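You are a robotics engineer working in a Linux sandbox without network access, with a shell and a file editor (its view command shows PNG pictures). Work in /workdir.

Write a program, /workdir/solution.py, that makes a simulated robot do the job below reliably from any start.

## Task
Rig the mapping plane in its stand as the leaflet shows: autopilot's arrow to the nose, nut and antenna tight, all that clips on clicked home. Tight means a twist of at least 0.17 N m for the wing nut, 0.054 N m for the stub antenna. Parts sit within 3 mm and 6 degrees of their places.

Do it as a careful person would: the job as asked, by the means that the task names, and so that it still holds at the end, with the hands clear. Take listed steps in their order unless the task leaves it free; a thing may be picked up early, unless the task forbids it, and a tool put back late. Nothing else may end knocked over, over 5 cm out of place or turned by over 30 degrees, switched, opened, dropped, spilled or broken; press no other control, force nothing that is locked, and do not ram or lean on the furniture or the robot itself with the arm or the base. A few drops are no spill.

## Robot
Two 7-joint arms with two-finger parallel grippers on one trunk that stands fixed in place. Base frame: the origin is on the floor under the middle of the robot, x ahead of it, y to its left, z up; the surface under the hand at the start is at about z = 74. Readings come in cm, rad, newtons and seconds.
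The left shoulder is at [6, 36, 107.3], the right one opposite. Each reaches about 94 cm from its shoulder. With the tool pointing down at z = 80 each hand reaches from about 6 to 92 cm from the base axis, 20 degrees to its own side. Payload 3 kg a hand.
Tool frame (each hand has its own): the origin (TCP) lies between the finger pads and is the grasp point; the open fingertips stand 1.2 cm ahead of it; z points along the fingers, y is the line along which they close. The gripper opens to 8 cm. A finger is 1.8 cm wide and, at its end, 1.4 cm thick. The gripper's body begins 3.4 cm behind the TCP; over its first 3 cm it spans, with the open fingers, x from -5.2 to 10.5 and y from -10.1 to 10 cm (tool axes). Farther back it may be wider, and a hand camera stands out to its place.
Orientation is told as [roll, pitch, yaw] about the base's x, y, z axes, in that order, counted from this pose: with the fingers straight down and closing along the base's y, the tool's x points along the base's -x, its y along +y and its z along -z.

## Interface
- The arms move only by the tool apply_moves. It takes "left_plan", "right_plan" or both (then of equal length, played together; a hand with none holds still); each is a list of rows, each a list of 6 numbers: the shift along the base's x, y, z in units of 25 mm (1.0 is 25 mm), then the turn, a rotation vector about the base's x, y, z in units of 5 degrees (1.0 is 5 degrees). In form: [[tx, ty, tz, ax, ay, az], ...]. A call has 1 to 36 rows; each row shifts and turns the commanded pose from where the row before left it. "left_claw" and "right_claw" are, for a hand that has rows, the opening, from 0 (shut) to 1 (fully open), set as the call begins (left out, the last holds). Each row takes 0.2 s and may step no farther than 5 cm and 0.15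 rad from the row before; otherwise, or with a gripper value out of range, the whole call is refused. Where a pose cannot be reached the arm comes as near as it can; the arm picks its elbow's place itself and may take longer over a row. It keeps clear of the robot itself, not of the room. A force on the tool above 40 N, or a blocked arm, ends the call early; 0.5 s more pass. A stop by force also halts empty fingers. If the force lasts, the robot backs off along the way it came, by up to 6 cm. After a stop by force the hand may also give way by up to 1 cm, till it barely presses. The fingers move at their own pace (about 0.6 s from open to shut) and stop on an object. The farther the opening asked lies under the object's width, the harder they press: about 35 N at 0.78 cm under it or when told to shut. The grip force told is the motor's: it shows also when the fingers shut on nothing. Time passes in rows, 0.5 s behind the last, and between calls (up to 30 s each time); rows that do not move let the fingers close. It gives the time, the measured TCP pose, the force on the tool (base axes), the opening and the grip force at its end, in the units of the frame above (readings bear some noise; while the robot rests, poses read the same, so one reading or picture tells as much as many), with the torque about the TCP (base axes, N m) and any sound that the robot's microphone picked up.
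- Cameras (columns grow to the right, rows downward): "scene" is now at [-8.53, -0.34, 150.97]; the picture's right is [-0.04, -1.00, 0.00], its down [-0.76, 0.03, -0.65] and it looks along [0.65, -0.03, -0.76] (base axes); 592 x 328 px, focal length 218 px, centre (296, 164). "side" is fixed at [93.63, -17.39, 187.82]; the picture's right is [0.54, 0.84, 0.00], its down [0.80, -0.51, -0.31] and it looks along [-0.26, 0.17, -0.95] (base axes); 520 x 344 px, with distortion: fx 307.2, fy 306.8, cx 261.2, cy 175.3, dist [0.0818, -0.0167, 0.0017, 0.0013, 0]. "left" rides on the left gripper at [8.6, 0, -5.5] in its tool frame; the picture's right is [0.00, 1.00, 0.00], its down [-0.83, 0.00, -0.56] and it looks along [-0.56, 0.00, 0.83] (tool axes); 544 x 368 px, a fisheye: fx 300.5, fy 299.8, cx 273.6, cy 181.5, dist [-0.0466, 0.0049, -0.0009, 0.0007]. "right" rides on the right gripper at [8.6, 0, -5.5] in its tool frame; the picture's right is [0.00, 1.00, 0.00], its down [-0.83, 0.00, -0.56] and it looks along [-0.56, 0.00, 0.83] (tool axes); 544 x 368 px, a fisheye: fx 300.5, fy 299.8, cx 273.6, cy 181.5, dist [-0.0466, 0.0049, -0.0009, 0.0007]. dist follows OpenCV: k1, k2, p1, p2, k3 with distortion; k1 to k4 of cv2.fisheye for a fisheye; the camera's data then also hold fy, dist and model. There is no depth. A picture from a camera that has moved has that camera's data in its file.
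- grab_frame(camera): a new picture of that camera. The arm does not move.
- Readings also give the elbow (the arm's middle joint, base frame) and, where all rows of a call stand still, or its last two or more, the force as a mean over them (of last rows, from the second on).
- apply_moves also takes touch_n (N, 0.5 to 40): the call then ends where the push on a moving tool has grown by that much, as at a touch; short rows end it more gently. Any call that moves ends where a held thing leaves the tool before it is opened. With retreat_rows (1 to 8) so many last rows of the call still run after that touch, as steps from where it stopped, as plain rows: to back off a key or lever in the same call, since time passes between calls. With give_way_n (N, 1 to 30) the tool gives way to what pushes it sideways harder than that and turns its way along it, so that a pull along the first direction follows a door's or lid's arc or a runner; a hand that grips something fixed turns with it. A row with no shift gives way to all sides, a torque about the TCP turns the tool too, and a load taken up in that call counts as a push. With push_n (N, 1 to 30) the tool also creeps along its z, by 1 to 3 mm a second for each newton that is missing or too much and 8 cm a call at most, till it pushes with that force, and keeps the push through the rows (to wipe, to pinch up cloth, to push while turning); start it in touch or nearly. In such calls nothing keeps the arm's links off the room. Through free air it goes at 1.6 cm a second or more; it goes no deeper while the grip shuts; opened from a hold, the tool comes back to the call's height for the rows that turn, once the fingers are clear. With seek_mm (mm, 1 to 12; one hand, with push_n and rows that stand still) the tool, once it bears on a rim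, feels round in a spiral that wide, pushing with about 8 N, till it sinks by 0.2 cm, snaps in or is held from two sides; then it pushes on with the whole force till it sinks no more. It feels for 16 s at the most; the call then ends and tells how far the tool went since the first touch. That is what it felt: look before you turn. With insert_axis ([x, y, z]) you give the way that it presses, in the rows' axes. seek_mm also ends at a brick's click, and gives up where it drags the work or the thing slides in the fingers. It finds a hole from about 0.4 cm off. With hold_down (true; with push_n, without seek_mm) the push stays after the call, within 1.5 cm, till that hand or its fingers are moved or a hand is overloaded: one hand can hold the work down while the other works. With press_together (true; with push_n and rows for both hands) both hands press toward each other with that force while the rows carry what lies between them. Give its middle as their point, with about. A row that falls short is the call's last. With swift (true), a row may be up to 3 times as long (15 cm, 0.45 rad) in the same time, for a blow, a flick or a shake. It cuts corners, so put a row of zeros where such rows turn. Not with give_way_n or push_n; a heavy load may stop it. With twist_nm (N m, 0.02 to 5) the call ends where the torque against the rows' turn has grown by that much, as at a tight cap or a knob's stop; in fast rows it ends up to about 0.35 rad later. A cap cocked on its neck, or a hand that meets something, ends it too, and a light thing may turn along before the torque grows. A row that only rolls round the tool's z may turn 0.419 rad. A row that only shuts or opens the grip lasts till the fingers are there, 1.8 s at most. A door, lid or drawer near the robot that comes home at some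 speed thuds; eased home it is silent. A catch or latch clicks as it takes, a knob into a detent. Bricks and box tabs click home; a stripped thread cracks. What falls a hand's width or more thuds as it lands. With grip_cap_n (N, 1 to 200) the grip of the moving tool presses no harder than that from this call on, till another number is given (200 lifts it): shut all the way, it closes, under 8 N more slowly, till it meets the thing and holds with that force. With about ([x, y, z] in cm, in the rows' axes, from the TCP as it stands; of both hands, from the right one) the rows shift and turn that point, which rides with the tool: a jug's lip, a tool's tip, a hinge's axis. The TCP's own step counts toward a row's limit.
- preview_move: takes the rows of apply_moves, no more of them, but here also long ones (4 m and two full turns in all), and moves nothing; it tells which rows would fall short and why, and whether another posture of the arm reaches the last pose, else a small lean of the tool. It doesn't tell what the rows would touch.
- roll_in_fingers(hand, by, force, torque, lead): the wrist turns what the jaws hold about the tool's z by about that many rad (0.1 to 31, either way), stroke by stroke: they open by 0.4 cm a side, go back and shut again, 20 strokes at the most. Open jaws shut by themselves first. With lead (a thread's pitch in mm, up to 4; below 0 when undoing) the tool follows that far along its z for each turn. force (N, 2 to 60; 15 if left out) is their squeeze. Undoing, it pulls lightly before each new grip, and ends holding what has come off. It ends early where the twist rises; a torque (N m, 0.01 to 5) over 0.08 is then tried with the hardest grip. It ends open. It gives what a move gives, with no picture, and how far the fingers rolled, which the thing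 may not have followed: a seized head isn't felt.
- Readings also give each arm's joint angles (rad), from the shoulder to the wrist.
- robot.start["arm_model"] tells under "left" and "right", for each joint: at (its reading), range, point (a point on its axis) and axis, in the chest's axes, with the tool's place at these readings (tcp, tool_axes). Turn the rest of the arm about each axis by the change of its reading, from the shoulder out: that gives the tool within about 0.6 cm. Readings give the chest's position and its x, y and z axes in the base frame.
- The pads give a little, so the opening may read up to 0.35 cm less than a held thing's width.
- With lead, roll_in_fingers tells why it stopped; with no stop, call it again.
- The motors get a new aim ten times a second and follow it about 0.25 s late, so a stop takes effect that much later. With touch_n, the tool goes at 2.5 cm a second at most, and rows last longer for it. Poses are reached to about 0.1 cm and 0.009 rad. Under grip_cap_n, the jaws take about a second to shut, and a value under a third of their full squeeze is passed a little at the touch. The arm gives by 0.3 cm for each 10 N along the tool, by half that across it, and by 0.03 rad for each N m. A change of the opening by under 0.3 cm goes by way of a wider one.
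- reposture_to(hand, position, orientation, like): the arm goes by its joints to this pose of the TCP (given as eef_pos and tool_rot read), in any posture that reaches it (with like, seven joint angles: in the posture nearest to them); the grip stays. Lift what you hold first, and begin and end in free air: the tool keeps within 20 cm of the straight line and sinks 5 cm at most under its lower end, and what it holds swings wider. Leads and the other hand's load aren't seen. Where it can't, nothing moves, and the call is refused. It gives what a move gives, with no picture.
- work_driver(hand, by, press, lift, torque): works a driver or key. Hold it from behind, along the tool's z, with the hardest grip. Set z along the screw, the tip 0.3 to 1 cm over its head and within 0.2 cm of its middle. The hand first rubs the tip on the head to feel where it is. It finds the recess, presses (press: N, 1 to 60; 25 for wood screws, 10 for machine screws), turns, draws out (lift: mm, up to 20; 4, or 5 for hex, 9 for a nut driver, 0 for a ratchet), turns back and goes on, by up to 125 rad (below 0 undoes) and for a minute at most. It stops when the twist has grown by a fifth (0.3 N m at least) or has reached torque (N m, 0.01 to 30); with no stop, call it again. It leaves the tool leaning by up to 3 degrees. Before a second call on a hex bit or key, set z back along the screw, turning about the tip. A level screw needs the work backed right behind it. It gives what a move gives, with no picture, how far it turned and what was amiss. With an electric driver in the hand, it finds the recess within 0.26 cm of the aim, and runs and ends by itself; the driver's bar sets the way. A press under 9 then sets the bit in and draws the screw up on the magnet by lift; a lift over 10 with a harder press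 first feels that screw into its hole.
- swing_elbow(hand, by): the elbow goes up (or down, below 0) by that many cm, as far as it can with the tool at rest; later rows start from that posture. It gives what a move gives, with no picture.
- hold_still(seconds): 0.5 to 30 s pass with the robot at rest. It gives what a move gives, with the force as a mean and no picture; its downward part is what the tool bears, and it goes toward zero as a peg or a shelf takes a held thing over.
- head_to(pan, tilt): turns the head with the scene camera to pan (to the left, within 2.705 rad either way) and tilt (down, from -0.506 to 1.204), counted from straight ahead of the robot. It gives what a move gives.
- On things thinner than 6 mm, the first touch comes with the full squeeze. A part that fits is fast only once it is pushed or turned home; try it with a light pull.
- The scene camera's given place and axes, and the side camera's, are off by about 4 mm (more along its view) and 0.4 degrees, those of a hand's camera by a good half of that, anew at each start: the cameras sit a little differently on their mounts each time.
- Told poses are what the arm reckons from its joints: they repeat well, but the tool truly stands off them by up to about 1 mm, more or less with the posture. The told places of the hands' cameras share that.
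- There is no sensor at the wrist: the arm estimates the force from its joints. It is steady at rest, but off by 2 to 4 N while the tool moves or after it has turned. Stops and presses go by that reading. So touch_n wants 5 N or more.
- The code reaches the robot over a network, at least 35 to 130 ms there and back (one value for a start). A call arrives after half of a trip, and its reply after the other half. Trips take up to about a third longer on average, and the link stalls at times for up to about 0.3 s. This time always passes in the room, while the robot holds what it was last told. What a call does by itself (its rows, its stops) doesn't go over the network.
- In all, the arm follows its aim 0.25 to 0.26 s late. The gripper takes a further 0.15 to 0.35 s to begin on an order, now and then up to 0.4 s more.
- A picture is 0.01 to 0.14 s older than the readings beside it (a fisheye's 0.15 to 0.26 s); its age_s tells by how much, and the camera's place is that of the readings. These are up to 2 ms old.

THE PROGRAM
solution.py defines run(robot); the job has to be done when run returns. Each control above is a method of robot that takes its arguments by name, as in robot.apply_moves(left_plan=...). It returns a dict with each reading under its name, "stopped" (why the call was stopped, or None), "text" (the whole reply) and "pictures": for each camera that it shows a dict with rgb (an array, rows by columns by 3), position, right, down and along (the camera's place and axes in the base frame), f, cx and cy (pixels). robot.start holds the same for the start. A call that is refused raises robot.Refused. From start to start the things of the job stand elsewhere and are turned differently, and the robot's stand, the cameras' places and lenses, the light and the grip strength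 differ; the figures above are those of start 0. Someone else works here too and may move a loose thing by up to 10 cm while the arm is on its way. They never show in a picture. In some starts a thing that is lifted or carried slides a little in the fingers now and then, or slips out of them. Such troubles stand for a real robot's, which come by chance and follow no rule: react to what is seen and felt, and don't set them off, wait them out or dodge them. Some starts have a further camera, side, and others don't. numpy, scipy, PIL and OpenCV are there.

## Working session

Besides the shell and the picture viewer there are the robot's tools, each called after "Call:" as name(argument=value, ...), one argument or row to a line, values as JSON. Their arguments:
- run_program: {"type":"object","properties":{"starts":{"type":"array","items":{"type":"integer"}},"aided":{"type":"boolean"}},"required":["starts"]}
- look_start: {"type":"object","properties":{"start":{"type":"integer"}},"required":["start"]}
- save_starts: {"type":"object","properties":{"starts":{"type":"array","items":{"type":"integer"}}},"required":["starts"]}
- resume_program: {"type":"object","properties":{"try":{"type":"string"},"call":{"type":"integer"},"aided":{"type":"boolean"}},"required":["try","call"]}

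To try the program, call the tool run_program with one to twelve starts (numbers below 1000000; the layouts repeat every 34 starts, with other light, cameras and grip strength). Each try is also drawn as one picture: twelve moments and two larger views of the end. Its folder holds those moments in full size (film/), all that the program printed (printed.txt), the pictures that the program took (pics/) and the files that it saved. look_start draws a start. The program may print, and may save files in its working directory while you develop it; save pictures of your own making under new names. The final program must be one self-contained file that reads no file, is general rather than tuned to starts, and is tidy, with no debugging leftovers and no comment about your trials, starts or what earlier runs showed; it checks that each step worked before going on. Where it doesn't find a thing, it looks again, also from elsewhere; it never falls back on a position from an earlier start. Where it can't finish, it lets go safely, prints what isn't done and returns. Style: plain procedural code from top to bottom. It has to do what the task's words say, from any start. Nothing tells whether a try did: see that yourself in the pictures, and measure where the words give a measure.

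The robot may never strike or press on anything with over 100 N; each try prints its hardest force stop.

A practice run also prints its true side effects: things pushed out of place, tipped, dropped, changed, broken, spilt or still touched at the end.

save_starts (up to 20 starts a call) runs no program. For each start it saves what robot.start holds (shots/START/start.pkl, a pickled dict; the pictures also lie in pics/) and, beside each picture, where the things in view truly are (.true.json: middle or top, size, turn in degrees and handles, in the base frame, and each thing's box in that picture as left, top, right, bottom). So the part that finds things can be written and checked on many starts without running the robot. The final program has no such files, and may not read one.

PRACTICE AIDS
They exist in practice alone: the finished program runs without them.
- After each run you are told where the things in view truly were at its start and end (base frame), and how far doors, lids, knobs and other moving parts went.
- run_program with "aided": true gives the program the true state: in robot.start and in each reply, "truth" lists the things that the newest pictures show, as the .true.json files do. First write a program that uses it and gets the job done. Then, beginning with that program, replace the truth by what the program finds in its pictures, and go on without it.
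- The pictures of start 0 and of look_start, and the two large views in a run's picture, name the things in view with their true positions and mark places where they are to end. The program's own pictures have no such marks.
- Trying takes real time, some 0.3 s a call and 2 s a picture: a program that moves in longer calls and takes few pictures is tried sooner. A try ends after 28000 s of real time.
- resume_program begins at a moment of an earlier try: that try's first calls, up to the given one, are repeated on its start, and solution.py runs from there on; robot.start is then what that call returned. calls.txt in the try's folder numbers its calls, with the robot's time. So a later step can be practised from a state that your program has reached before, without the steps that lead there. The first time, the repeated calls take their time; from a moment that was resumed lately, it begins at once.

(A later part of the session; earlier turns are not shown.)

```bash
cd /workdir && ls && wc -l src/* && cat build.py && cat devtail.py && cat exp2.py
```

```text
ba.py
ba2.py
build.py
cam.py
col.py
col2.py
crop.py
d1.py
d2.py
d3.py
d4.py
dbg1.py
dbg2.py
dbg3.py
dbg4.py
dbg5.py
dev.py
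devtail.py
dims.py
e1.py
e2.py
e3.py
e4.py
e5.py
e6.py
e7.py
e8.py
ed.py
ex
exp1.py
exp2.py
he0.pkl
leaf.py
lf.py
lf2.py
lf3.py
lt1.py
lt2.py
m.pkl
m0.pkl
meas.py
mkworld.py
ov.py
pics
runs
sh.py
shots
sim.py
solution.py
src
src_bak1
start0
t1.py
tr.py
up.py
v
w0.pkl
worlds.pkl
    21 src/00_head.py
   203 src/10_geom.py
   172 src/20_models.py
   197 src/30_edges.py
   238 src/40_search.py
   162 src/50_arms.py
   453 src/60_plan.py
    62 src/70_job.py
   189 src/75_look.py
   318 src/80_handle.py
    88 src/90_run.py
  2103 total
import glob,re,sys,os
"""build.py [final] [state=runs/.../stateNN.pkl] [last=N]"""
t=''.join(open(f).read() for f in sorted(glob.glob('/workdir/src/*.py')))
t=re.sub(r'(\d\.\d+)e0',r'\1',t); conf={}; extra=''
for a in sys.argv[1:]:
    if a.startswith('state='):
        import pickle
        conf['state']=os.path.abspath(a[6:]); print('resume at call',pickle.load(open(a[6:],'rb'))[1])
    elif a.startswith('exp='): extra=open(a[4:]).read()
    elif '=' in a: conf[a.split('=')[0]]=eval(a.split('=')[1])
if 'final' in sys.argv:
    t=''.join(l for l in t.splitlines(True) if not l.rstrip().endswith('# DEV')); t=re.sub(r'\n{4,}','\n\n\n',t).rstrip('\n')+'\n'
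else: t+=open('/workdir/devtail.py').read()+'_CONF = %r\n'%conf+extra
compile(t,'solution.py','exec'); open('/workdir/solution.py','w').write(t)


# ---- development logging (never part of the final file)
import os as _os, pickle as _pickle, time as _time, glob as _glob, json as _json, traceback as _tb
_START = int(_os.getcwd().split("start")[-1].split("_")[0]) if "start" in _os.getcwd() else -1
_LOG = open("log.txt", "a"); _N = Record(call=0, view=0, step=0, first=0)
def _fmt(x):
    if isinstance(x, np.ndarray): return "[" + " ".join("%.2f" % v for v in x.ravel()) + "]"
    if isinstance(x, (float, np.floating)): return "%.2f" % x
    if isinstance(x, (tuple, list)): return "(" + " ".join(map(_fmt, x)) + ")"
    return str(x)
def note(*a):
    _LOG.write(" ".join(map(_fmt, a)) + "\n"); _LOG.flush()
_call, _take_view, _rig, _begin, _run = call, take_view, rig, begin, run
_SKIP = ("clock", "left", "right", "chest", "head pan", "stops so far")
def call(control, **a):
    _N.call += 1
    try: r = _call(control, **a)
    except Exception as e:
        note("  !REFUSED", control, repr(e)); _N.call -= 1; raise
    h = a.get("hand") or ("left" if "left_plan" in a else "right" if "right_plan" in a else job.hand)
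    extra = [l for l in r["text"].split("\n") if not (l.startswith(_SKIP) and (l.split(":")[0] in r or "joints allow" in l or l.startswith("stops")))]
    extra = [l.replace("the force on the tool changed by as much as was asked", "touch").replace("; the commanded pose now lies on the row's line, as far along as the tool got", "").replace("stopped in ", "").replace(" hand)", ")") for l in extra]
    opts = {k.split("_")[-1] if "claw" in k else k: round(v, 2) if isinstance(v, float) else v for k, v in a.items() if "plan" not in k and k not in ("hand", "position", "orientation", "like", "insert_axis")}
    note("  #%d %.0fs" % (_N.call, r["clock"]), h[0], len(a.get(h + "_plan", ())) or control, *("%s=%s" % kv for kv in opts.items()), np.array(r[h + "_eef_pos"]), "F", str(r[h + "_force"]).replace(",", ""), "w", r[h + "_gripper_width"], "G%.0f" % r[h + "_grip_force"], *(["|"] + extra if extra else []))
    return r
def take_view(hand):
    v = _take_view(hand); _N.call += 1; _N.view += 1; v.number = _N.view; v.call = _N.call
    cv2.imwrite("v%03d.png" % v.number, v.image[:, :, ::-1])
    with open("views.pkl", "ab") as f: _pickle.dump({**vars(v), "image": None, "things": [(t.kind, t.pose) for t in job.things]}, f)
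    note("  view", v.number)
    return v
def rig(k):
    step = STEPS[k]
    if k < _N.first or k > _CONF.get("last", 99) or k not in _CONF.get("steps", range(99)): return
    _pickle.dump(({n: v for n, v in vars(job).items() if n not in ("robot", "now")}, _N.call), open("state%02d.pkl" % k, "wb"))
    note("==== step", k, step.kind, "call", _N.call, "cpu %.0f" % _time.process_time(), "real %.0f" % (_time.time() - _N.t0))
    return _rig(k)
def begin(robot):
    _N.t0 = _time.time()
    if robot.start["clock"] > 1:
        state, _N.call = _pickle.load(open(_CONF["state"], "rb")); vars(job).update(state)
        job.robot, job.now = robot, dict(robot.start); _N.first = int(_CONF["state"][-6:-4])
        if "left_eef_pos" not in job.now: call("hold_still", seconds=0.5)
    else: _begin(robot)
def run(robot):
    if "clock" not in robot.start: robot.start["clock"] = 99
    try: _run(robot)
    except Exception:
        note("CRASH", _tb.format_exc()); print(_tb.format_exc()[-700:])
    note("==== end", "cpu %.0f" % _time.process_time(), "real %.0f" % (_time.time() - _N.t0))
_DROP={2:[0,1,2,3,4],3:[15,16,17],34:[5,9,11,13],59:[5,6,7,8],68:[0,1,2,15,16,17]}
_CONF['steps']=_DROP.get(_START,[15,16,17])
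_wb=would_be_shut_in
def would_be_shut_in(part, number): return part.step in _CONF['steps'] and _wb(part,number)
if _START in (51,52,61):
    GRIPS['tailplane']=GRIPS['tailplane'][:3]; STEPS[15].leans=np.array([11,13,15,16,17])*DEG
_bring=bring_in; _done=set()
def bring_in(step,goal):
    if _START in _DROP and step.kind not in _done and not (_START==59 and step.kind=='green wing') and not (_START==68 and step.kind=='tailplane'):
        _done.add(step.kind); h=job.hand; a=job.aim[h]
        glide(h,[raised(a,8)])
        move(h,[raised(a,11)@turn(y=.2)@turn(x=.15)],opening=WIDEST,pace=1.0); move(h,[],rest=4,opening=0)
        raise Trouble('test drop')
    return _bring(step,goal)
```

```bash
cd /workdir && cat src/00_head.py src/10_geom.py src/20_models.py
```

```text
"""Rig the mapping plane in its stand, in the order of the leaflet.

Every thing on the table has a model made of convex solids. The hand cameras
find the things by colour and fit the models to the edges in the pictures. A
planner picks a hand and a grip that clear everything else, each part is
measured in the fingers and against its seat before it goes in, and each seat
is checked afterwards. Lengths are in cm, angles in rad, poses are 4 x 4
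matrices.
"""
import contextlib
import functools
import itertools
import re
from types import SimpleNamespace as Record

import cv2
import numpy as np
from scipy.spatial import ConvexHull, KDTree
from scipy.spatial.transform import Rotation

cv2.setNumThreads(1)


# ---------------------------------------------------------------- poses

DEG = np.pi / 180
UP = np.array([0.0, 0.0, 1.0])
SAME = np.eye(4)


def shift(x=0.0, y=0.0, z=0.0):
    pose = np.eye(4)
    pose[:3, 3] = x, y, z
    return pose


def turn(x=0.0, y=0.0, z=0.0):
    pose = np.eye(4)
    pose[:3, :3] = cv2.Rodrigues(np.array([x, y, z], float))[0]
    return pose


def inverse(pose):
    back = np.eye(4)
    back[:3, :3] = pose[:3, :3].T
    back[:3, 3] = -pose[:3, 3] @ pose[:3, :3]
    return back


def carry(pose, points):
    return np.asarray(points) @ pose[:3, :3].T + pose[:3, 3]


def raised(pose, height):
    return shift(z=height) @ pose


def heading(pose):
    return np.arctan2(pose[1, 0], pose[0, 0])


def lean(pose):
    return np.arccos(np.clip(pose[2, 2], -1, 1))


def is_upright(pose):
    return lean(pose) < 35 * DEG


def turn_between(first, second):
    return Rotation.from_matrix(second[:3, :3] @ first[:3, :3].T).as_rotvec()


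def turn_onto(way, goal):
    """The least turn that takes one direction to another."""
    axis = np.cross(way, goal)
    angle = np.arctan2(length(axis), np.dot(way, goal))
    if length(axis) < 1e-9:
        axis = np.cross(way, np.eye(3)[np.abs(way).argmin()])
    return axis / length(axis) * angle


def nudged(pose, step, pivot):
    """The pose shifted by step[:3] and turned by step[3:] about the pivot."""
    return shift(*(pivot + step[:3])) @ turn(*step[3:]) @ shift(*-pivot) @ pose


def length(vectors):
    return np.linalg.norm(vectors, axis=-1)


def wrapped(angle):
    return (angle + np.pi) % (2 * np.pi) - np.pi


# ---------------------------------------------------------------- solids

TEAL, WHITE, GREY, BLACK, WOOD, ORANGE, RED, GREEN, BLUE, PURPLE = range(10)


def box(xs, ys, zs):
    return np.array(list(itertools.product(xs, ys, zs)), float)


def span(half, middle=0.0):
    return middle - half, middle + half


def ring(x, y, z, radius, corners=16):
    angle = np.arange(corners) * 2 * np.pi / corners
    return np.stack([x + radius * np.cos(angle), y + radius * np.sin(angle), np.full(corners, z)], 1)


def post(x, y, profile, corners=16):
    """An upright round solid from (radius, z) pairs."""
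    return np.vstack([ring(x, y, z, radius, corners) for radius, z in profile])


def rod(z, profile):
    """A round solid along x from (radius, x) pairs."""
    return post(0.0, z, profile)[:, [2, 0, 1]]


def mirrored(points):
    """The points and their mirror images across the x-z plane."""
    points = np.array(points, float)
    return np.vstack([points, points * [1, -1, 1]])


def oblong(xs, ys, z):
    return np.array([(xs[0], ys[0], z), (xs[1], ys[0], z), (xs[1], ys[1], z), (xs[0], ys[1], z)], float)


def rounded(half_x, half_y, radius, zs):
    """A block with rounded upright edges."""
    return np.vstack([ring(x, y, z, radius)[[k % 16 for k in range(4 * side, 4 * side + 5)]] for z in zs
                      for side, (x, y, _) in enumerate(-oblong(span(half_x - radius), span(half_y - radius), 0))])


def cover(corners, spacing):
    """Points spread over a triangle, no farther apart than the spacing."""
    a, b, c = np.roll(corners, -np.argmin(length(np.roll(corners, -1, 0) - corners)), 0)
    levels = np.linspace(0, 1, int(max(length(a - c), length(b - c)) / spacing) + 2)
    counts = (levels * length(a - b) / spacing).astype(int) + 2
    across = (np.arange(counts.sum()) - np.repeat(np.cumsum(counts) - counts, counts)) / np.repeat(counts - 1, counts)
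    return c + np.repeat(levels, counts)[:, None] * (a - c + across[:, None] * (b - a))


def thinned(points, spacing):
    """Indices of one point from each cube of the given size."""
    cells = np.round(points / spacing).astype(np.int64) + 4096
    return np.unique(cells @ [1, 8192, 8192 ** 2], return_index=True)[1]


def spread_out(points, count):
    """Indices of so many points, each as far as can be from those before it."""
    chosen, distance = [], length(points - points.mean(0)) + 1e3
    for _ in range(count):
        chosen.append(distance.argmax() if distance.max() > 0 else len(chosen) % len(points))
        distance = np.minimum(distance, length(points - points[chosen[-1]]))
    return np.array(chosen, int)


def make_model(solids, marks=(), spacing=0.2):
    """Faces, edge points and surface points of a thing.

    solids are (colour, corner points) of convex pieces; marks are (colour
    around it, anticlockwise outline) of holes in faces that look up.
    """
    corners = np.vstack([points for _, points in list(solids) + list(marks)])
    planes, edges, skin, first = [], [], [], 0
    for colour, points in solids:
        hull = ConvexHull(points)
        normals = hull.equations[:, :3]
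        planes.append(np.unique(hull.equations.round(4), axis=0))
        for face, triangle in enumerate(hull.simplices):
            dots = cover(points[triangle], 0.19)
            skin.append(np.hstack([dots, np.tile([*normals[face], colour], (len(dots), 1))]).astype(np.float32))
            for corner, other in enumerate(hull.neighbors[face]):
                if other > face and normals[face] @ normals[other] < 0.9999:
                    edges.append([*(first + np.delete(triangle, corner)), colour, *normals[face], *normals[other]])
        first += len(points)
    for colour, points in marks:
        for k, point in enumerate(points):
            inward = np.cross(UP, point - points[k - 1])
            edges.append([first + (k - 1) % len(points), first + k, colour, *UP, *inward / length(inward)])
        first += len(points)
    edges, skin = np.array(edges), np.vstack(skin)
    skin = skin[thinned(skin[:, :3], 0.15)]
    ends = edges[:, :2].astype(int)
    sides = corners[ends[:, 1]] - corners[ends[:, 0]]
    counts = np.ceil(length(sides) / spacing).astype(int)
    edge = np.repeat(np.arange(len(edges)), counts)
    part = (np.arange(len(edge)) - (np.cumsum(counts) - counts)[edge] + 0.5) / counts[edge]
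    middle = (corners.min(0) + corners.max(0)) / 2
    return Record(
        corners=corners, middle=middle, radius=length(corners - middle).max(),
        planes=np.vstack(planes).astype(np.float32), first_planes=np.cumsum([0] + [len(p) for p in planes[:-1]]),
        edge_points=corners[ends[edge, 0]] + part[:, None] * sides[edge], edge_ways=sides[edge],
        edge_faces=edges[edge, 3:].reshape(-1, 2, 3), edge_colours=edges[edge, 2].astype(int),
        edge_lengths=(length(sides) / counts)[edge],
        edge_ends=ends[edge], edge_part=part,  # DEV
        skin=skin[:, :3], skin_normals=skin[:, 3:6], skin_colours=skin[:, 6].astype(int),
        skin_picks=np.random.default_rng(0).permutation(len(skin))[:700])


def hidden_by(model, pose, points, eye, margin):
    """Which points the model, grown by the margin, hides from the eye."""
    back = inverse(pose)
    points, eye = carry(back, points), carry(back, eye)
    rays = eye - points
    along = np.clip(((model.middle - points) * rays).sum(1) / (rays * rays).sum(1), 0, 1)
    near = length(points + along[:, None] * rays - model.middle) < model.radius + max(margin, 0)
    hidden = np.zeros(len(points), bool)
    if near.any():
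        offsets = model.planes[:, 3:] - np.float32(margin)
        at_point = model.planes[:, :3] @ points[near].astype(np.float32).T + offsets
        drop = at_point - (model.planes[:, :3] @ eye.astype(np.float32)[:, None] + offsets)
        drop[np.abs(drop) < 1e-6] = 1e-6
        crossing = at_point / drop
        enter = np.maximum.reduceat(np.where(drop > 0, crossing, 0), model.first_planes)
        leave = np.minimum.reduceat(np.where(drop < 0, crossing, 1), model.first_planes)
        hidden[near] = (np.maximum(enter, 0) < np.minimum(leave, 1)).any(0)
    return hidden


# ---------------------------------------------------------------- the kit
# Each part is drawn as it sits on the plane: x to the tail, z up, its foot at z = 0.

def fuselage_shape():
    bay, deck, half = 6.12e0, 8.42e0, 2.99e0
    front, step, back, belly = -18.98e0, -4.98e0, 5.05e0, 3.05e0
    tail = 7.85e0
    solids = [(WHITE, box((front, step), span(half), (belly, bay))),
              (WHITE, mirrored([(step, half, belly), (step, half, deck), (back, half, belly), (back, half, deck),
                                (10.09e0, 0.42e0, deck), (10.31e0, 1.02e0, 6.68e0)])),
              (ORANGE, mirrored([(front, 2.59e0, 8.53e0), (front, 3.03e0, 8.1), (front, 2.87e0, belly),
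                                 (-20.74e0, 1.92e0, 7.60e0), (-20.52e0, 2.34e0, 3.6), (-21.56e0, 1.32e0, 6.52e0),
                                 (-21.82e0, 1.42e0, 4.3), (-22.30e0, 0.5, 5.4)])),
              (BLACK, rod(6.94e0, [(0.58e0, 10.3), (0.56e0, 13.6)])),
              (GREY, box((13.53e0, 18.47e0), span(1.17e0), (6.24e0, tail)))]
    socket, base, stud, pin, pin_top = 7.80e0, 0.81e0, 0.24e0, 0.29e0, 10.49e0
    solids += [(GREY, post(socket, 0, [(base, deck), (base, 8.65e0)])),
               (WOOD, post(socket, 0, [(0.31e0, 8.6), (0.21e0, 9.53e0)])),
               (GREY, post(0, 0, [(stud, deck), (stud, 11.54e0)]))]
    pins = [(x, y, deck, pin_top, pin) for x in span(2.50e0) for y in span(1.80e0)]
    pins += [(x, 0, tail, 9.84e0, 0.23e0) for x in span(1.25e0, 16.05e0)]
    pins += [(x, y, bay, 6.70e0, 0.18e0) for x in span(5.00e0, -11.99e0) for y in span(2.15e0)]
    solids += [(GREY, post(x, y, [(radius, foot), (radius, top - 0.15), (radius - 0.08, top)]))
               for x, y, foot, top, radius in pins]
    bays = [(-15.61e0, 2.63e0, 1.71e0), (-10.90e0, 1.62e0, 1.92e0), (-7.35e0, 1.47e0, 1.58e0)]
    return solids, [(WHITE, oblong(span(long, x), span(wide), bay)) for x, long, wide in bays], 0.3


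def stand_shape():
    board, bar = 0.50e0, span(1.58e0, -0.19e0)
    solids = [box((-22.84e0, 19.40e0), span(3.98e0), (0, board)), box(bar, span(27.46e0), (0, board)),
              box((-22.75e0, -22.07e0), span(1.17e0), (board, 5.71e0)), box((15.03e0, 19.30e0), span(1.18e0), (board, 6.11e0))]
    solids += [box(bar, span(0.58e0, side * y), (board, 8.48e0)) for y in (10.99e0, 25.97e0) for side in (1, -1)]
    solids += [box(span(0.88e0, x), (side * 3.05, side * 3.78e0), (board, 4.08e0)) for x in (-15.48e0, 2.00e0)
               for side in (1, -1)]
    return [(WOOD, solid) for solid in solids], [], 0.7


def leaflet_shape():
    return [(WHITE, mirrored([(0, 21.0e0, 0), (14.85e0, 21.0e0, 25.7e0), (14.85, 21.0, 0)]))], [], 1.0


def rest_shape():
    solids = [box(span(0.68e0, x), span(3.39e0), (0, 1.50e0)) for x in span(9.0e0)]
    return [(WOOD, solid) for solid in solids + [box(span(9.0), span(0.79e0), (0, 0.41e0))]], [], 0.5


def wing_shape(side, band):
    root, tip, top = 3.20e0, 28.00e0, 2.12e0
    inner = np.array([(-4.42e0, 0.29e0), (-4.0, 0.91e0), (-3.2, 1.11e0), (-1.8, 1.30e0), (0, 1.13e0), (2.0, 0.80e0),
                      (4.42e0, 0.12e0), (-4.07e0, 0)])
    outer = np.array([(-3.20e0, 0.19e0), (-3.2, 0.35e0), (-2.5, 0.82e0), (-1.4, 0.97e0), (0, 0.90e0), (1.6, 0.63e0),
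                      (3.59e0, 0.12e0), (-3.04e0, 0)])
    stations = [root, 19.99e0, 23.97e0, tip]
    ribs = [np.insert(inner + (outer - inner) * (y - root) / (tip - root), 1, side * y, axis=1) for y in stations]
    solids = [(colour, np.vstack(ribs[k:k + 2])) for k, colour in enumerate((WHITE, band, WHITE))]
    block = 1.14e0
    solids.append((GREY, box(span(4.20e0), (side * 0.49e0, side * root), (0, block))))
    marks = [(GREY, ring(x, side * 1.8, block, 0.31e0)) for x in span(2.50e0)]
    wall, gap = 0.34e0, 0.12e0
    for x, y, long, wide in ((-0.60e0, 9.21e0, 1.8, 0.8), (-0.61e0, 16.49e0, 1.15, 0.6), (-0.61e0, 26.57e0, 1.99e0, 0.6)):
        solids.append((GREY, box(span(long + wall, x), span(wide + wall, side * y), (0.4, top))))
        marks.append((GREY, oblong(span(long + gap, x), span(wide + gap, side * y), top)))
    return solids, marks, 0.35


def battery_shape():
    return [(BLUE, box(span(2.56e0), span(1.57e0), (0, 3.31e0)))], [], 0.2


def camera_shape():
    return [(BLACK, box(span(1.47e0), span(1.76e0), (0, 3.31e0)))], [], 0.2


def autopilot_shape():
    top, point, base, half = 3.23e0, -1.15e0, 0.30e0, 0.93e0
    arrow = [(x, y, z) for x, y in ((point, 0), (base, half), (base, -half)) for z in (top - 0.05, top + 0.04)]
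    return [(PURPLE, box(span(1.36e0), span(1.47e0), (0, top))), (WHITE, np.array(arrow))], [], 0.15


def hatch_shape():
    top, peg = 2.30e0, 0.22
    return [(ORANGE, box(span(6.88e0), span(2.77e0), (0, top))),
            (GREY, post(-0.02e0, 0, [(peg, top), (peg, 3.3)]))], [], 0.3


def gps_shape():
    radius = 1.56e0
    return [(BLACK, post(0, 0, [(radius, 0), (radius, 1.24e0), (1.2, 1.30e0), (0.5, 1.40e0)], 32))], [], 0.2


def clamp_shape():
    top = 0.80e0
    holes = [(0, 0)] + [(x, y) for x in span(2.50e0) for y in span(1.80e0)]
    return ([(BLACK, rounded(3.81e0, 2.70e0, 0.82e0, (0, top)))],
            [(BLACK, ring(x, y, top, 0.41e0, 12)) for x, y in holes], 0.25)


def nut_shape():
    radius, top = 1.23e0, 1.49e0
    return ([(RED, post(0, 0, [(0.80e0, 0), (radius, 0.38e0), (radius, top)], 24))],
            [(RED, ring(0, 0, top, 0.27e0, 12))], 0.2)


def servo_shape():
    top = 2.34e0
    return [(BLUE, box(span(1.12e0), span(0.59e0), (0, top))),
            (WHITE, box(span(0.97e0, -0.01e0), span(0.20e0), (2.55, 2.7)))], [], 0.12


def pod_shape():
    axis, body = 2.17, 1.2
    solids = [(WHITE, rod(axis, [(1.04, -4.02), (body, -3.45), (body, 1.19), (0.39, 3.19)])),
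              (GREY, box(span(1.76), span(0.77), (0, 1.2))),
              (BLACK, rod(axis, [(0.93, -4.05), (0.93, -4.83)])),
              (BLUE, rod(axis, [(0.93, -4.8), (0.93, -5.21)])),
              (ORANGE, rod(axis, [(0.76, -5.15), (0.62, -5.85), (0.08, -6.67)]))]
    blade = np.array([(0, 0.6, 0.3), (0, 0.6, -0.3), (0.18, 2.3, 0.56), (-0.18, 2.3, -0.56),
                      (0.07, 4.0, 0.42), (-0.07, 4.0, -0.42), (0, 5.05, 0.08), (0, 5.05, -0.08)])
    solids += [(BLACK, blade * [1, side, side] + [-5.49, 0, axis]) for side in (1, -1)]
    return solids, [], 0.2


def blade_shape(foot, edge, half):
    """A grey foot with an orange blade on it."""
    return [(GREY, foot), (ORANGE, mirrored([(x, half, z) for x, z in edge]))], [], 0.18


def winglet_shape():
    foot, top = 0.91e0, 5.33e0
    return blade_shape(box(span(1.95e0), span(0.58e0), (0, foot)),
                       [(-1.94e0, foot), (1.94e0, foot), (2.74e0, top), (0.76e0, top)], 0.25e0)


def fin_shape():
    foot, top = 1.39e0, 8.10e0
    return blade_shape(rounded(2.38e0, 0.89e0, 0.40e0, (0, foot)),
                       [(-2.05e0, foot), (2.24e0, foot), (2.78e0, top), (0.62e0, top)], 0.30e0)


def tailplane_shape():
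    top = 0.8
    edge = [(-2.55e0, 1.39e0), (-0.24e0, 8.8), (2.46e0, 8.8)]
    return ([(WHITE, mirrored([(x, y, z) for x, y in edge for z in (0, top)]))],
            [(WHITE, ring(x, 0, top, 0.34e0, 12)) for x in span(1.25)], 0.3)


def antenna_shape():
    collar, shoulder = 0.84e0, 1.13e0
    return [(WOOD, post(0, 0, [(collar, 0), (collar, shoulder)])),
            (BLACK, post(0, 0, [(0.59e0, shoulder), (0.59e0, 3.5), (0.39e0, 5.85e0), (0.34e0, 6.0)]))], [], 0.18


# The gripper, in the tool's frame; a finger's inner face lies at y = 0.

def finger_shape():
    pad, heel = 0.94, -0.51
    outline = [(side * x, z) for x, z in ((0.85, heel), (0.82, 0.98), (0.61, 1.2)) for side in (1, -1)]
    return [(BLACK, np.array([(x, y, z) for x, z in outline for y in (0, pad)])),
            (WHITE, np.array([(x, y, z) for x, z in outline for y in (pad, 1.43)])),
            (WHITE, np.vstack([box(span(0.86), (0.79, 1.54), [heel]), box(span(1.03), (1.73, 2.5), [-2.2])])),
            (WHITE, box(span(1.05), (1.14, 2.48), (-3.6, -2.27)))], [], 0.12


SHAPES = {"fuselage": fuselage_shape(), "stand": stand_shape(), "leaflet": leaflet_shape(), "rest": rest_shape(),
          "green wing": wing_shape(1, GREEN), "red wing": wing_shape(-1, RED), "battery": battery_shape(),
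          "camera": camera_shape(), "autopilot": autopilot_shape(), "hatch": hatch_shape(), "gps": gps_shape(),
          "clamp": clamp_shape(), "nut": nut_shape(), "servo": servo_shape(), "pod": pod_shape(),
          "winglet": winglet_shape(), "fin": fin_shape(), "tailplane": tailplane_shape(),
          "antenna": antenna_shape(), "finger": finger_shape()}
```

```bash
cd /workdir && cat src/30_edges.py src/40_search.py
```

```text
MODELS = {kind: make_model(*shape) for kind, shape in SHAPES.items()}


# ---------------------------------------------------------------- pictures

MOUNT = np.array([[0, -0.8266, -0.5628, 8.565], [1, 0, 0, 0], [0, -0.5628, 0.8266, -5.40], [0, 0, 0, 1]])  # DEV
def project(view, points):
    """Pixels of points in a fisheye view; view.pose has the axes right, down and along."""
    local = (points - view.pose[:3, 3].astype(points.dtype)) @ view.pose[:3, :3].astype(points.dtype)
    x, y = local[..., 0], local[..., 1]
    radius = np.sqrt(x * x + y * y) + 1e-9
    angle = np.arctan2(radius, local[..., 2])
    square = np.minimum(angle * angle, 1.7)
    fx, fy, cx, cy, k1, k2, k3, k4 = view.lens
    scale = angle * (1 + square * (k1 + square * (k2 + square * (k3 + square * k4)))) / radius
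    return np.stack([fx * scale * x + cx, fy * scale * y + cy], -1)


def in_picture(view, pixels, border):
    rows, columns = view.image.shape[:2]
    u, v = pixels[..., 0] - columns / 2, pixels[..., 1] - rows / 2
    return ((np.abs(u) < columns / 2 - border) & (np.abs(v) < rows / 2 - border)
            & (u * u + v * v < (1.01 * view.lens[0] - border) ** 2))


def sample(image, pixels):
    flat = pixels.reshape(len(pixels), -1, 2).astype(np.float32)
    values = cv2.remap(image, flat, None, cv2.INTER_LINEAR, borderMode=cv2.BORDER_REPLICATE)
    return values.reshape(pixels.shape[:-1] + image.shape[2:])


def changed(record, **values):
    return Record(**{**vars(record), **values})


def finger_poses(opening):
    return [shift(y=opening / 2), turn(z=np.pi) @ shift(y=opening / 2)]


def in_sight(view, points, others, border=4):
    """Which points are in the picture, with neither the gripper nor one of the other things before them."""
    x, _, z = ((points - view.pose[:3, 3]) @ view.tool[:3, :3]).T
    seen = in_picture(view, project(view, points), border) & (z > -0.35 * x)
    fingers = [("finger", view.tool @ pose) for pose in view.fingers]
    for kind, pose in fingers + view.load + list(others):
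        seen[seen] = ~hidden_by(MODELS[kind], pose, points[seen], view.pose[:3, 3], 0.07 * (kind == "finger") - 0.02)
    return seen


# ---------------------------------------------------------------- colours

# A row of weights for each paint, and a last one for the room. They apply to the
# terms up to second order of brightness and two hues, taken against the table's colour.
PAINTS = np.array([
    [6.1, 3.0, -10.4, -4.3, -1.1, -1.6, 1.8, 0.4, -7.1, -1.5],
    [1.1, 2.4, 4.0, -7.6, 1.0, -0.1, 2.0, -5.1, 0.2, -7.1],
    [0.8, -4.6, 2.0, 7.3, -0.6, 1.7, 1.4, 1.3, -4.4, 1.4],
    [1.1, -2.8, -0.8, 5.2, 2.0, -0.3, 0.3, 2.1, -1.5, 3.1],
    [1.3, -1.0, -1.7, -10.8, 0.1, -0.7, -0.3, -4.4, -3.9, -1.5],
    [-3.8, -2.1, 3.7, -0.2, -1.7, 0.1, 0.7, 2.7, 0.2, 2.6],
    [-4.7, -0.3, 2.6, 2.1, 0.6, 0.5, -0.6, 6.0, 2.5, -1.9],
    [1.0, 2.8, -4.7, -12.5, -0.6, 0.3, -3.4, -5.9, 3.5, 1.4],
    [0.4, 2.1, -2.3, 12.7, 1.9, -0.6, -1.2, 1.7, 0.2, 2.9],
    [-3.4, -0.1, 2.5, 7.9, 1.9, 2.8, -2.2, 2.7, 8.0, 4.9],
    [0.1, 0.6, 5.0, 0.2, -3.5, -2.1, 1.4, -1.4, 2.2, -4.3]])


def table_colour(image):
    """The colour of the teal table in a picture, as the measure of its light and colour cast."""
    pixels = cv2.resize(image, None, fx=0.25, fy=0.25, interpolation=cv2.INTER_AREA).reshape(-1, 3) + 1.0
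    red, green, blue = np.log(pixels).T
    teal = (green > 3.8) & (np.abs(blue - green - 0.03) < 0.22) & (np.abs(green - red - 0.42) < 0.23)
    return np.median(pixels[teal], 0) if teal.sum() > 200 else np.median(pixels, 0) * [0.6, 0.85, 0.85]


def colour_terms(rgb, table):
    red, green, blue = np.moveaxis(np.log((rgb + 10.0) / (table + 10.0)).astype(np.float32), -1, 0)
    axes = [np.ones_like(red), (red + green + blue) / 3, 2 * (red - green), 3 * (blue - green)]
    return np.stack([a * b for a, b in itertools.combinations_with_replacement(axes, 2)], -1)


def paint_odds(view, rgb):
    """How well each paint suits each colour, from 0 to 1 for the best."""
    scores = colour_terms(rgb, view.table) @ PAINTS.T.astype(np.float32)
    return np.exp(scores - scores.max(-1, keepdims=True))


def likeness(view, rgb, paints):
    return np.take_along_axis(paint_odds(view, rgb), paints[..., None], -1)[..., 0]


# ---------------------------------------------------------------- fitting models to edges

def edge_cues(view, kind, pose, others, reach):
    """For each visible edge point of the model, the nearest steps of colour across it.

    Gives the points, how many pixels each moves across its edge per cm, and the
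    offsets (px) and strengths of up to three steps within reach.
    """
    model = MODELS[kind]
    eye = carry(inverse(pose), view.pose[:3, 3])
    facing = np.einsum("nfi,ni->nf", model.edge_faces, eye - model.edge_points) > 0
    outline = facing[:, 0] != facing[:, 1]
    sharp = (model.edge_faces[:, 0] * model.edge_faces[:, 1]).sum(1) < 0.6
    index = np.flatnonzero(outline | (sharp & facing.all(1)))
    index = index[in_sight(view, carry(pose, model.edge_points[index]), others)]
    index = index[~hidden_by(model, SAME, model.edge_points[index], eye, -0.012)]
    if len(index) < 6:
        return None
    points = carry(pose, model.edge_points[index])
    pixels = project(view, points)
    motion = (project(view, points[:, None] + 0.01 * np.eye(3)) - pixels[:, None]) / 0.01
    ways = model.edge_ways[index] @ pose[:3, :3].T
    along = np.einsum("ni,nij->nj", ways / length(ways)[:, None], motion)
    extent = length(along) * model.edge_lengths[index]
    along /= length(along)[:, None] + 1e-9
    across = along[:, ::-1] * [1, -1]
    pull = np.einsum("nij,nj->ni", motion, across)
    outward = np.where((pull * (model.edge_faces[index].sum(1) @ pose[:3, :3].T)).sum(1) < 0, -1, 1)[:, None]
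    across, pull = across * outward, pull * outward

    steps = np.arange(-reach - 3.0, reach + 3.5)
    line = pixels[:, None] + steps[:, None] * across[:, None]
    image = view.image.astype(np.float32)
    profile = sum(sample(image, line + k * along[:, None]) for k in (-1.3, 0, 1.3)) / 3
    slope = length(profile[:, 2:] - profile[:, :-2])
    before, here, after = slope[:, 1:-3], slope[:, 2:-2], slope[:, 3:-1]
    inside, outside = profile[:, 1:-5], profile[:, 5:-1]
    contrast = (here / (7 + 0.10 * np.minimum(length(inside), length(outside)))) ** 2
    strength = np.where((here >= before) & (here > after), contrast / (1 + contrast), 0)
    best = np.argsort(-strength, axis=1)[:, :4]
    rows = np.arange(len(index))[:, None]
    before, here, after = before[rows, best], here[rows, best], after[rows, best]
    offsets = steps[3:-3][best] + np.clip(0.5 * (after - before) / (2 * here - before - after + 1e-6), -0.5, 0.5)
    colours = model.edge_colours[index][:, None]
    own = likeness(view, inside[rows, best], colours)
    beyond = likeness(view, outside[rows, best], colours)
    return Record(points=points, pull=pull, offsets=offsets, strength=strength[rows, best], own=own, beyond=beyond,
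                  index=index, pixels=pixels, across=across,  # DEV
                  outline=outline[index], weight=np.minimum(extent / 4, 1))


def solve_cues(cues, slopes, spread, bias, blur):
    """The step that best lays the edges on their steps of colour.

    slopes tells how each edge point moves with the unknowns; these are expected
    within the spread of -bias. The match narrows from blur pixels to under one.
    """
    offsets = np.vstack([cue.offsets for cue in cues])
    strength = np.vstack([cue.strength * (0.15 + 0.85 * cue.own) for cue in cues])
    weight = np.concatenate([cue.weight * min(0.5, 60 / cue.weight.sum()) for cue in cues])
    prior = 1 / np.asarray(spread, float) ** 2
    step = np.zeros(len(prior))
    for width in np.repeat(np.geomspace(max(blur, 0.8), 0.8, 5), 3):
        misses = offsets - (slopes @ step)[:, None]
        match = strength * np.exp(-0.5 * (misses / width) ** 2)
        match *= (weight / (match.sum(1) + 0.2) / width ** 2)[:, None]
        information = (slopes.T * match.sum(1)) @ slopes + np.diag(prior)
        step = np.linalg.solve(information, slopes.T @ (match * offsets).sum(1) - prior * bias)
    return step, information


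def fit_pose(views, kind, pose, spread, others=(), reaches=(8, 4, 3), loose=0.03, expected=None):
    """The pose that lays the model's edges on the pictures.

    spread is how far it may lie from the expected pose (along and about x, y, z);
    loose is how far each view may stand off its told place.
    """
    middle = MODELS[kind].middle
    expected = pose if expected is None else expected
    for reach in reaches:
        cues = [cue for cue in (edge_cues(view, kind, pose, others, reach) for view in views) if cue]
        if not cues:
            break
        pivot = carry(pose, middle)
        slopes = np.vstack([np.hstack([cue.pull, np.cross(cue.points - pivot, cue.pull)]
                                      + [cue.pull * (cue is other) for other in cues]) for cue in cues])
        bias = np.r_[pivot - carry(expected, middle), turn_between(expected, pose), np.zeros(3 * len(cues))]
        step, _ = solve_cues(cues, slopes, np.r_[spread, np.full(3 * len(cues), loose)], bias, reach / 2.5)
        pose = nudged(pose, step[:6], pivot)
    return pose


def fit_mount(views, mount):
    """Where the camera really sits on its hand, from the finger pads in its own pictures."""
    moved = np.zeros(3)
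    for reach in (20, 12, 6, 3, 3):
        cues = []
        for view in views:
            own = changed(view, tool=SAME, pose=shift(*moved) @ mount, fingers=[])
            for finger, other in (view.fingers, view.fingers[::-1]):
                cues.append(edge_cues(own, "finger", finger, [("finger", other)], reach))
        cues = [cue for cue in cues if cue]
        for cue in cues:
            cue.weight = cue.weight * (cue.points[:, 2] > -1.5)
        moved += solve_cues(cues, -np.vstack([cue.pull for cue in cues]), [0.3] * 3, moved, reach / 2.5)[0]
    return shift(*moved) @ mount


def agreement(views, kind, pose, others=()):
    """How well the pictures show the thing at this pose, from 0 to 1, by its outline and its paints."""
    model = MODELS[kind]
    picks = model.skin_picks
    drawn, outline = 0.0, 1.5
    painted, counted = np.zeros(len(PAINTS)), np.zeros(len(PAINTS))
    for view in views:
        cue = edge_cues(view, kind, pose, others, 3)
        if not cue:
            continue
        slack = 1.0 + 0.04 * length(cue.pull)[:, None]
        match = (cue.strength * (0.4 + 0.6 * cue.own) * np.exp(-0.5 * (cue.offsets / slack) ** 2)).max(1)
        drawn += (cue.weight * np.minimum(1.5 * match, 1))[cue.outline].sum()
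        outline += cue.weight[cue.outline].sum()
        eye = carry(inverse(pose), view.pose[:3, 3])
        rays = eye - model.skin[picks]
        seen = picks[(rays * model.skin_normals[picks]).sum(1) > 0.25 * length(rays)]
        seen = seen[~hidden_by(model, SAME, model.skin[seen], eye, -0.012)]
        seen = seen[in_sight(view, carry(pose, model.skin[seen]), others)]
        if len(seen):
            paints = model.skin_colours[seen]
            rgb = sample(view.image, project(view, carry(pose, model.skin[seen])))
            painted += np.bincount(paints, likeness(view, rgb, paints), len(PAINTS))
            counted += np.bincount(paints, minlength=len(PAINTS))
    shares = np.sqrt(counted + 1e-9)
    return drawn / outline * (painted / shares).sum() / shares.sum()


# ---------------------------------------------------------------- finding things by their paints

CELL, LAYER, LAYERS = 0.4, 0.7, 13


def paint_volume(views, low, high, table):
    """For a grid over the table, the mean odds of each paint in the pictures that show a cell."""
    xs, ys = (np.arange(low[k], high[k], CELL, dtype=np.float32) for k in (0, 1))
    points = np.stack(np.meshgrid(xs, ys, np.float32(table), indexing="ij"), -1)[:, :, 0]
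    sums = np.zeros((LAYERS, len(xs), len(ys), len(PAINTS) + 1), np.uint16)
    for view in views:
        odds = paint_odds(view, cv2.resize(view.image, None, fx=0.5, fy=0.5, interpolation=cv2.INTER_AREA))
        odds = np.dstack([odds, np.ones_like(odds[..., 0])])
        free = np.ones(odds.shape[:2], np.uint8)
        for finger in view.fingers:
            for _, corners in SHAPES["finger"][0]:
                outline = project(view, carry(view.tool @ finger, corners)) / 2
                cv2.fillConvexPoly(free, cv2.convexHull(outline.round().astype(np.int32)), 0)
        odds *= free[..., None]
        for layer in range(LAYERS):
            points[..., 2] = table + layer * LAYER
            pixels = project(view, points)
            rays = points - view.pose[:3, 3].astype(np.float32)
            weight = 1500 * in_picture(view, pixels, 8) * (rays[..., 2] ** 2 / (rays * rays).sum(-1)) ** 1.5
            sums[layer] += (sample(odds, pixels / 2 - 0.25) * weight[..., None]).astype(np.uint16)
    odds = np.array([(255.0 * layer[..., :-1] / (layer[..., -1:] + 30.0)).astype(np.uint8) for layer in sums])
    bare = cv2.morphologyEx((odds[0, ..., TEAL] > 160).astype(np.uint8), cv2.MORPH_OPEN, np.ones((5, 5), np.uint8))
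    top = np.zeros_like(bare)
    if bare.any():
        cv2.fillConvexPoly(top, cv2.convexHull(cv2.findNonZero(bare)), 1)
    return Record(odds=np.ascontiguousarray(odds.transpose(3, 0, 1, 2)), corner=np.array([*low, table]), top=top)


def stencil(kind, stance):
    """Points just inside the thing that show their paint, and points beside it that must not."""
    if kind == "leaflet":
        sheet = box((1, 3), np.linspace(-20.3, 20.3, 20), [0])
        table = np.vstack([box([-1], np.linspace(-20, 20, 20), [0]), box(range(8), span(21.8), [0])])
        return ((np.vstack([sheet, table]), np.repeat([WHITE, TEAL], [len(sheet), len(table)])),
                (table, np.full(len(table), WHITE)))
    model = MODELS[kind]
    points, normals = carry(stance, model.skin), model.skin_normals @ stance[:3, :3].T
    low = points[:, 2] < LAYER * (LAYERS - 0.5) - 0.2
    picks = np.random.default_rng(0).permutation(np.flatnonzero(low & (normals[:, 2] > -0.3)))[:600]
    picks = picks[~hidden_by(model, stance, points[picks] + 0.1 * normals[picks], 1000 * UP, 0)]
    paints = model.skin_colours[picks]
    beside = (points[picks, None] + ring(0, 0, 0, 0.75, 8)).reshape(-1, 3)
    plan = KDTree(points[thinned(points * [1, 1, 0], 0.2), :2])
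    outside = np.flatnonzero(plan.query(beside[:, :2])[0] > 0.68)
    outside = outside[spread_out(beside[outside], 40)]
    groups = [picks[paints == paint] for paint in set(paints)]
    share = 80 / sum(len(group) ** 0.7 for group in groups)
    inside = np.concatenate([group[spread_out(points[group], int(share * len(group) ** 0.7))] for group in groups])
    return (points[inside] - 0.2 * normals[inside], model.skin_colours[inside]), (beside[outside], paints[outside // 8])


def likely_poses(volume, kind, stance, count):
    """The places and headings at which the thing, resting that way up, best suits the paints seen."""
    groups = stencil(kind, stance)
    middle = groups[0][0].mean(0) * [1, 1, 0]
    radius = length((groups[1][0] - middle)[:, :2]).max()
    pad = int(radius / CELL) + 2
    size = volume.top.shape
    padded = {paint: np.pad(volume.odds[paint], ((0, 0), (pad, pad), (pad, pad)))
              for paint in set(groups[0][1]) | set(groups[1][1])}
    best, headings = np.full(size, -1.0, np.float32), np.zeros(size, np.float32)
    for angle in np.linspace(0, 2 * np.pi, 4 * int(np.clip(2 * radius, 5, 28)), endpoint=False):
        score = np.zeros(size, np.float32)
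        for (points, paints), weight in zip(groups, (1.0, -0.6)):
            cells = np.round(carry(turn(z=angle), points - middle) / [CELL, CELL, LAYER]).astype(int) + [pad, pad, 0]
            total = np.zeros(size, np.uint16)
            for (i, j, layer), paint in zip(cells, paints):
                total += padded[paint][max(layer, 0), i:i + size[0], j:j + size[1]]
            score += total * np.float32(weight / 255 / len(points))
        headings[score > best] = angle
        best = np.maximum(best, score)
    poses, best = [], best * volume.top
    while len(poses) < count and best.max() > 0.12:
        i, j = np.unravel_index(best.argmax(), size)
        poses.append(shift(*volume.corner + [i * CELL, j * CELL, 0]) @ turn(z=headings[i, j])
                     @ shift(*-middle) @ stance)
        cv2.circle(best, (int(j), int(i)), int(np.clip(0.5 * radius, 1.5, 3.0) / CELL), -1.0, -1)
    return poses


def strike_out(volume, kind, pose):
    """Take a found thing's paints out of the volume, so that nothing else is seen in them."""
    model = MODELS[kind]
    cells = np.round((carry(pose, model.skin) - volume.corner)[:, :2] / CELL).astype(int)
    within = ((cells >= 0) & (cells < volume.top.shape)).all(1)
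    for paint in set(model.skin_colours):
        covered = np.zeros(volume.top.shape, np.uint8)
        covered[tuple(cells[within & (model.skin_colours == paint)].T)] = 1
        volume.odds[paint] *= 1 - cv2.dilate(covered, np.ones((3, 3), np.uint8))


def resting(kind, pose, down):
    """The pose tipped about the thing's lowest corner till that direction of it points down, and stood on z = 0."""
    corners = carry(pose, MODELS[kind].corners)
    pose = nudged(pose, np.r_[0, 0, 0, turn_onto(pose[:3, :3] @ down, -UP)], corners[corners[:, 2].argmin()])
    return raised(pose, -carry(pose, MODELS[kind].corners)[:, 2].min())


# The directions of a part that may point down after a fall.
SIDES, TOP = [(0, 1, 0), (1, 0, 0), (0, -1, 0), (-1, 0, 0)], [(0, 0, 1)]
FALLEN = {**dict.fromkeys(("battery", "camera", "autopilot", "hatch", "servo", "gps", "nut"), SIDES + TOP),
          **dict.fromkeys(("winglet", "fin"), [(0, 1, 0.08), (0, -1, 0.08)]),
          **dict.fromkeys(("pod", "green wing", "red wing"), TOP), "antenna": [(0, 1, 0.1), (0, -1, 0.1)]}


def at_rest(kind, pose):
    """How the part settles on z = 0 from this pose."""
    return resting(kind, pose, min([-UP, *FALLEN.get(kind, ())], key=lambda down: pose[2, :3] @ down))


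FLAT = [1.0, 1.0, 0.08, 0.01, 0.01, 0.3]
LOOSE = [1.0, 1.0, 1.0, 0.25, 0.25, 0.3]
LOOK_ALIKE = {"autopilot": (90, 180, 270), "camera": (90,), "winglet": (180,), "fin": (180,), "tailplane": (180,)}


def share_in_sight(view, kind, pose, others):
    model = MODELS[kind]
    return in_sight(view, carry(pose, model.skin[model.skin_picks[::5]]), others).mean()


def best_views(views, kind, pose, others, count):
    """The views that show most of the thing."""
    middle = carry(pose, MODELS[kind].middle)
    worth = [share_in_sight(view, kind, pose, others) / length(middle - view.pose[:3, 3]) ** 2 for view in views]
    return [views[k] for k in np.argsort(worth)[::-1][:count] if worth[k] > 0]


def near_to(others, kind, pose, distance=8.0):
    middle = carry(pose, MODELS[kind].middle)
    return [(other, place) for other, place in others if length(carry(place, MODELS[other].middle) - middle)
            < MODELS[kind].radius + MODELS[other].radius + distance]


def settle(views, kind, pose, others):
    """The best fit from a rough pose, with the poses that look like it tried too, and its agreement."""
    others = near_to(others, kind, pose)
    views = best_views(views, kind, pose, others, 4)
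    if kind.endswith("wing"):
        starts = [raised(pose, 1.0) @ turn(y=tilt * DEG) for tilt in (0, -16, 16)] + [pose]
        fits = [fit_pose(views, kind, start, LOOSE, others, (14, 10, 6, 3)) for start in starts]
    else:
        first = fit_pose(views, kind, pose, FLAT, others, (8, 5, 3))
        pivot = first[:3, 3] if is_upright(first) else carry(first, MODELS[kind].middle)
        starts = [nudged(first, np.r_[0, 0, 0, 0, 0, angle * DEG], pivot) for angle in LOOK_ALIKE.get(kind, ())]
        fits = [first] + [fit_pose(views, kind, start, FLAT, others, (8, 5, 3)) for start in starts]
    return max(((agreement(views, kind, fit, others), fit) for fit in fits), key=lambda pair: pair[0])


def find(views, volume, kind, count, others, downs=()):
    """Poses of up to so many things of a kind besides the known others, upright or with one of these sides down."""
    starts = [start for down in downs for start in likely_poses(volume, kind, resting(kind, SAME, down), 2)]
    fits, due = [], len(starts)
    for tried, start in enumerate(starts + likely_poses(volume, kind, SAME, count + 6)):
        fits.append(settle(views, kind, start, others))
        fits.sort(key=lambda pair: -pair[0])
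        middles = np.array([carry(pose, MODELS[kind].middle) for _, pose in fits])
        fits = [fit for k, fit in enumerate(fits) if (length(middles[:k] - middles[k]) > 0.6 * MODELS[kind].radius).all()]
        if tried >= due and sum(score > 0.6 for score, _ in fits) >= count:
            break
    DEBUG[kind] = [round(float(f[0]), 2) for f in fits]  # DEV
    poses = [pose for score, pose in fits[:count] if score > 0.35]
    for pose in poses:
        strike_out(volume, kind, pose)
    return poses


LETTERED = ("battery", "camera", "autopilot", "gps")


def lettering(views, kind, pose, others):
    """From -1 where the part's top looks blank to 1 where it shows its print; 0 if it is out of sight."""
    grid = np.linspace(-0.9, 0.9, 31)
    points, votes = carry(pose, box(grid, grid, [MODELS[kind].corners[:, 2].max()])), []
    for view in views:
        ray = view.pose[:3, 3] - points.mean(0)
        if kind in LETTERED and ray @ pose[:3, 2] > 0.3 * length(ray) and in_sight(view, points[::7], others).all():
            face = np.log(sample(view.image, project(view, points))[:, 0] + 25.0).reshape(31, 31)
            detail = cv2.GaussianBlur(face, None, 1.0) - cv2.GaussianBlur(face, None, 3.2)
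            votes.append(np.clip((detail[3:-3, 3:-3].std() - 0.038) / 0.02, -1, 1))
    return np.mean(votes) if votes else 0.0


def which_way_up(views, kind, pose, others):
    """The best fit with any side of the part down at this place, or leaning on something, and its score."""
    model, fits = MODELS[kind], []
    middle, level = carry(pose, model.middle), carry(pose, model.corners)[:, 2].min()

    def judged(start, spread, handicap):
        fit = fit_pose(views, kind, start, spread, others, (14, 8, 5, 3))
        return agreement(views, kind, fit, others) + 0.2 * lettering(views, kind, fit, others) - handicap, fit

    for quarter in Rotation.create_group("O").as_rotvec():
        start = nudged(pose, np.r_[0, 0, 0, pose[:3, :3] @ quarter], middle)
        lying = raised(at_rest(kind, start), level)
        if length(turn_between(start, lying)) < 30 * DEG:
            fits.append(judged(lying, FLAT, 0.02 * (not is_upright(lying))))
    fits.sort(key=lambda pair: -pair[0])
    DEBUG["way"] = [(round(float(s), 2), int(lean(f) / DEG + 0.5)) for s, f in fits[:12]]  # DEV
    fits += [judged(fit @ turn(x=roll * DEG), LOOSE, 0.05) for _, fit in fits[:3] for roll in (0, 20, -20)]
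    return max(fits, key=lambda pair: pair[0])


DEBUG = {}  # DEV
```

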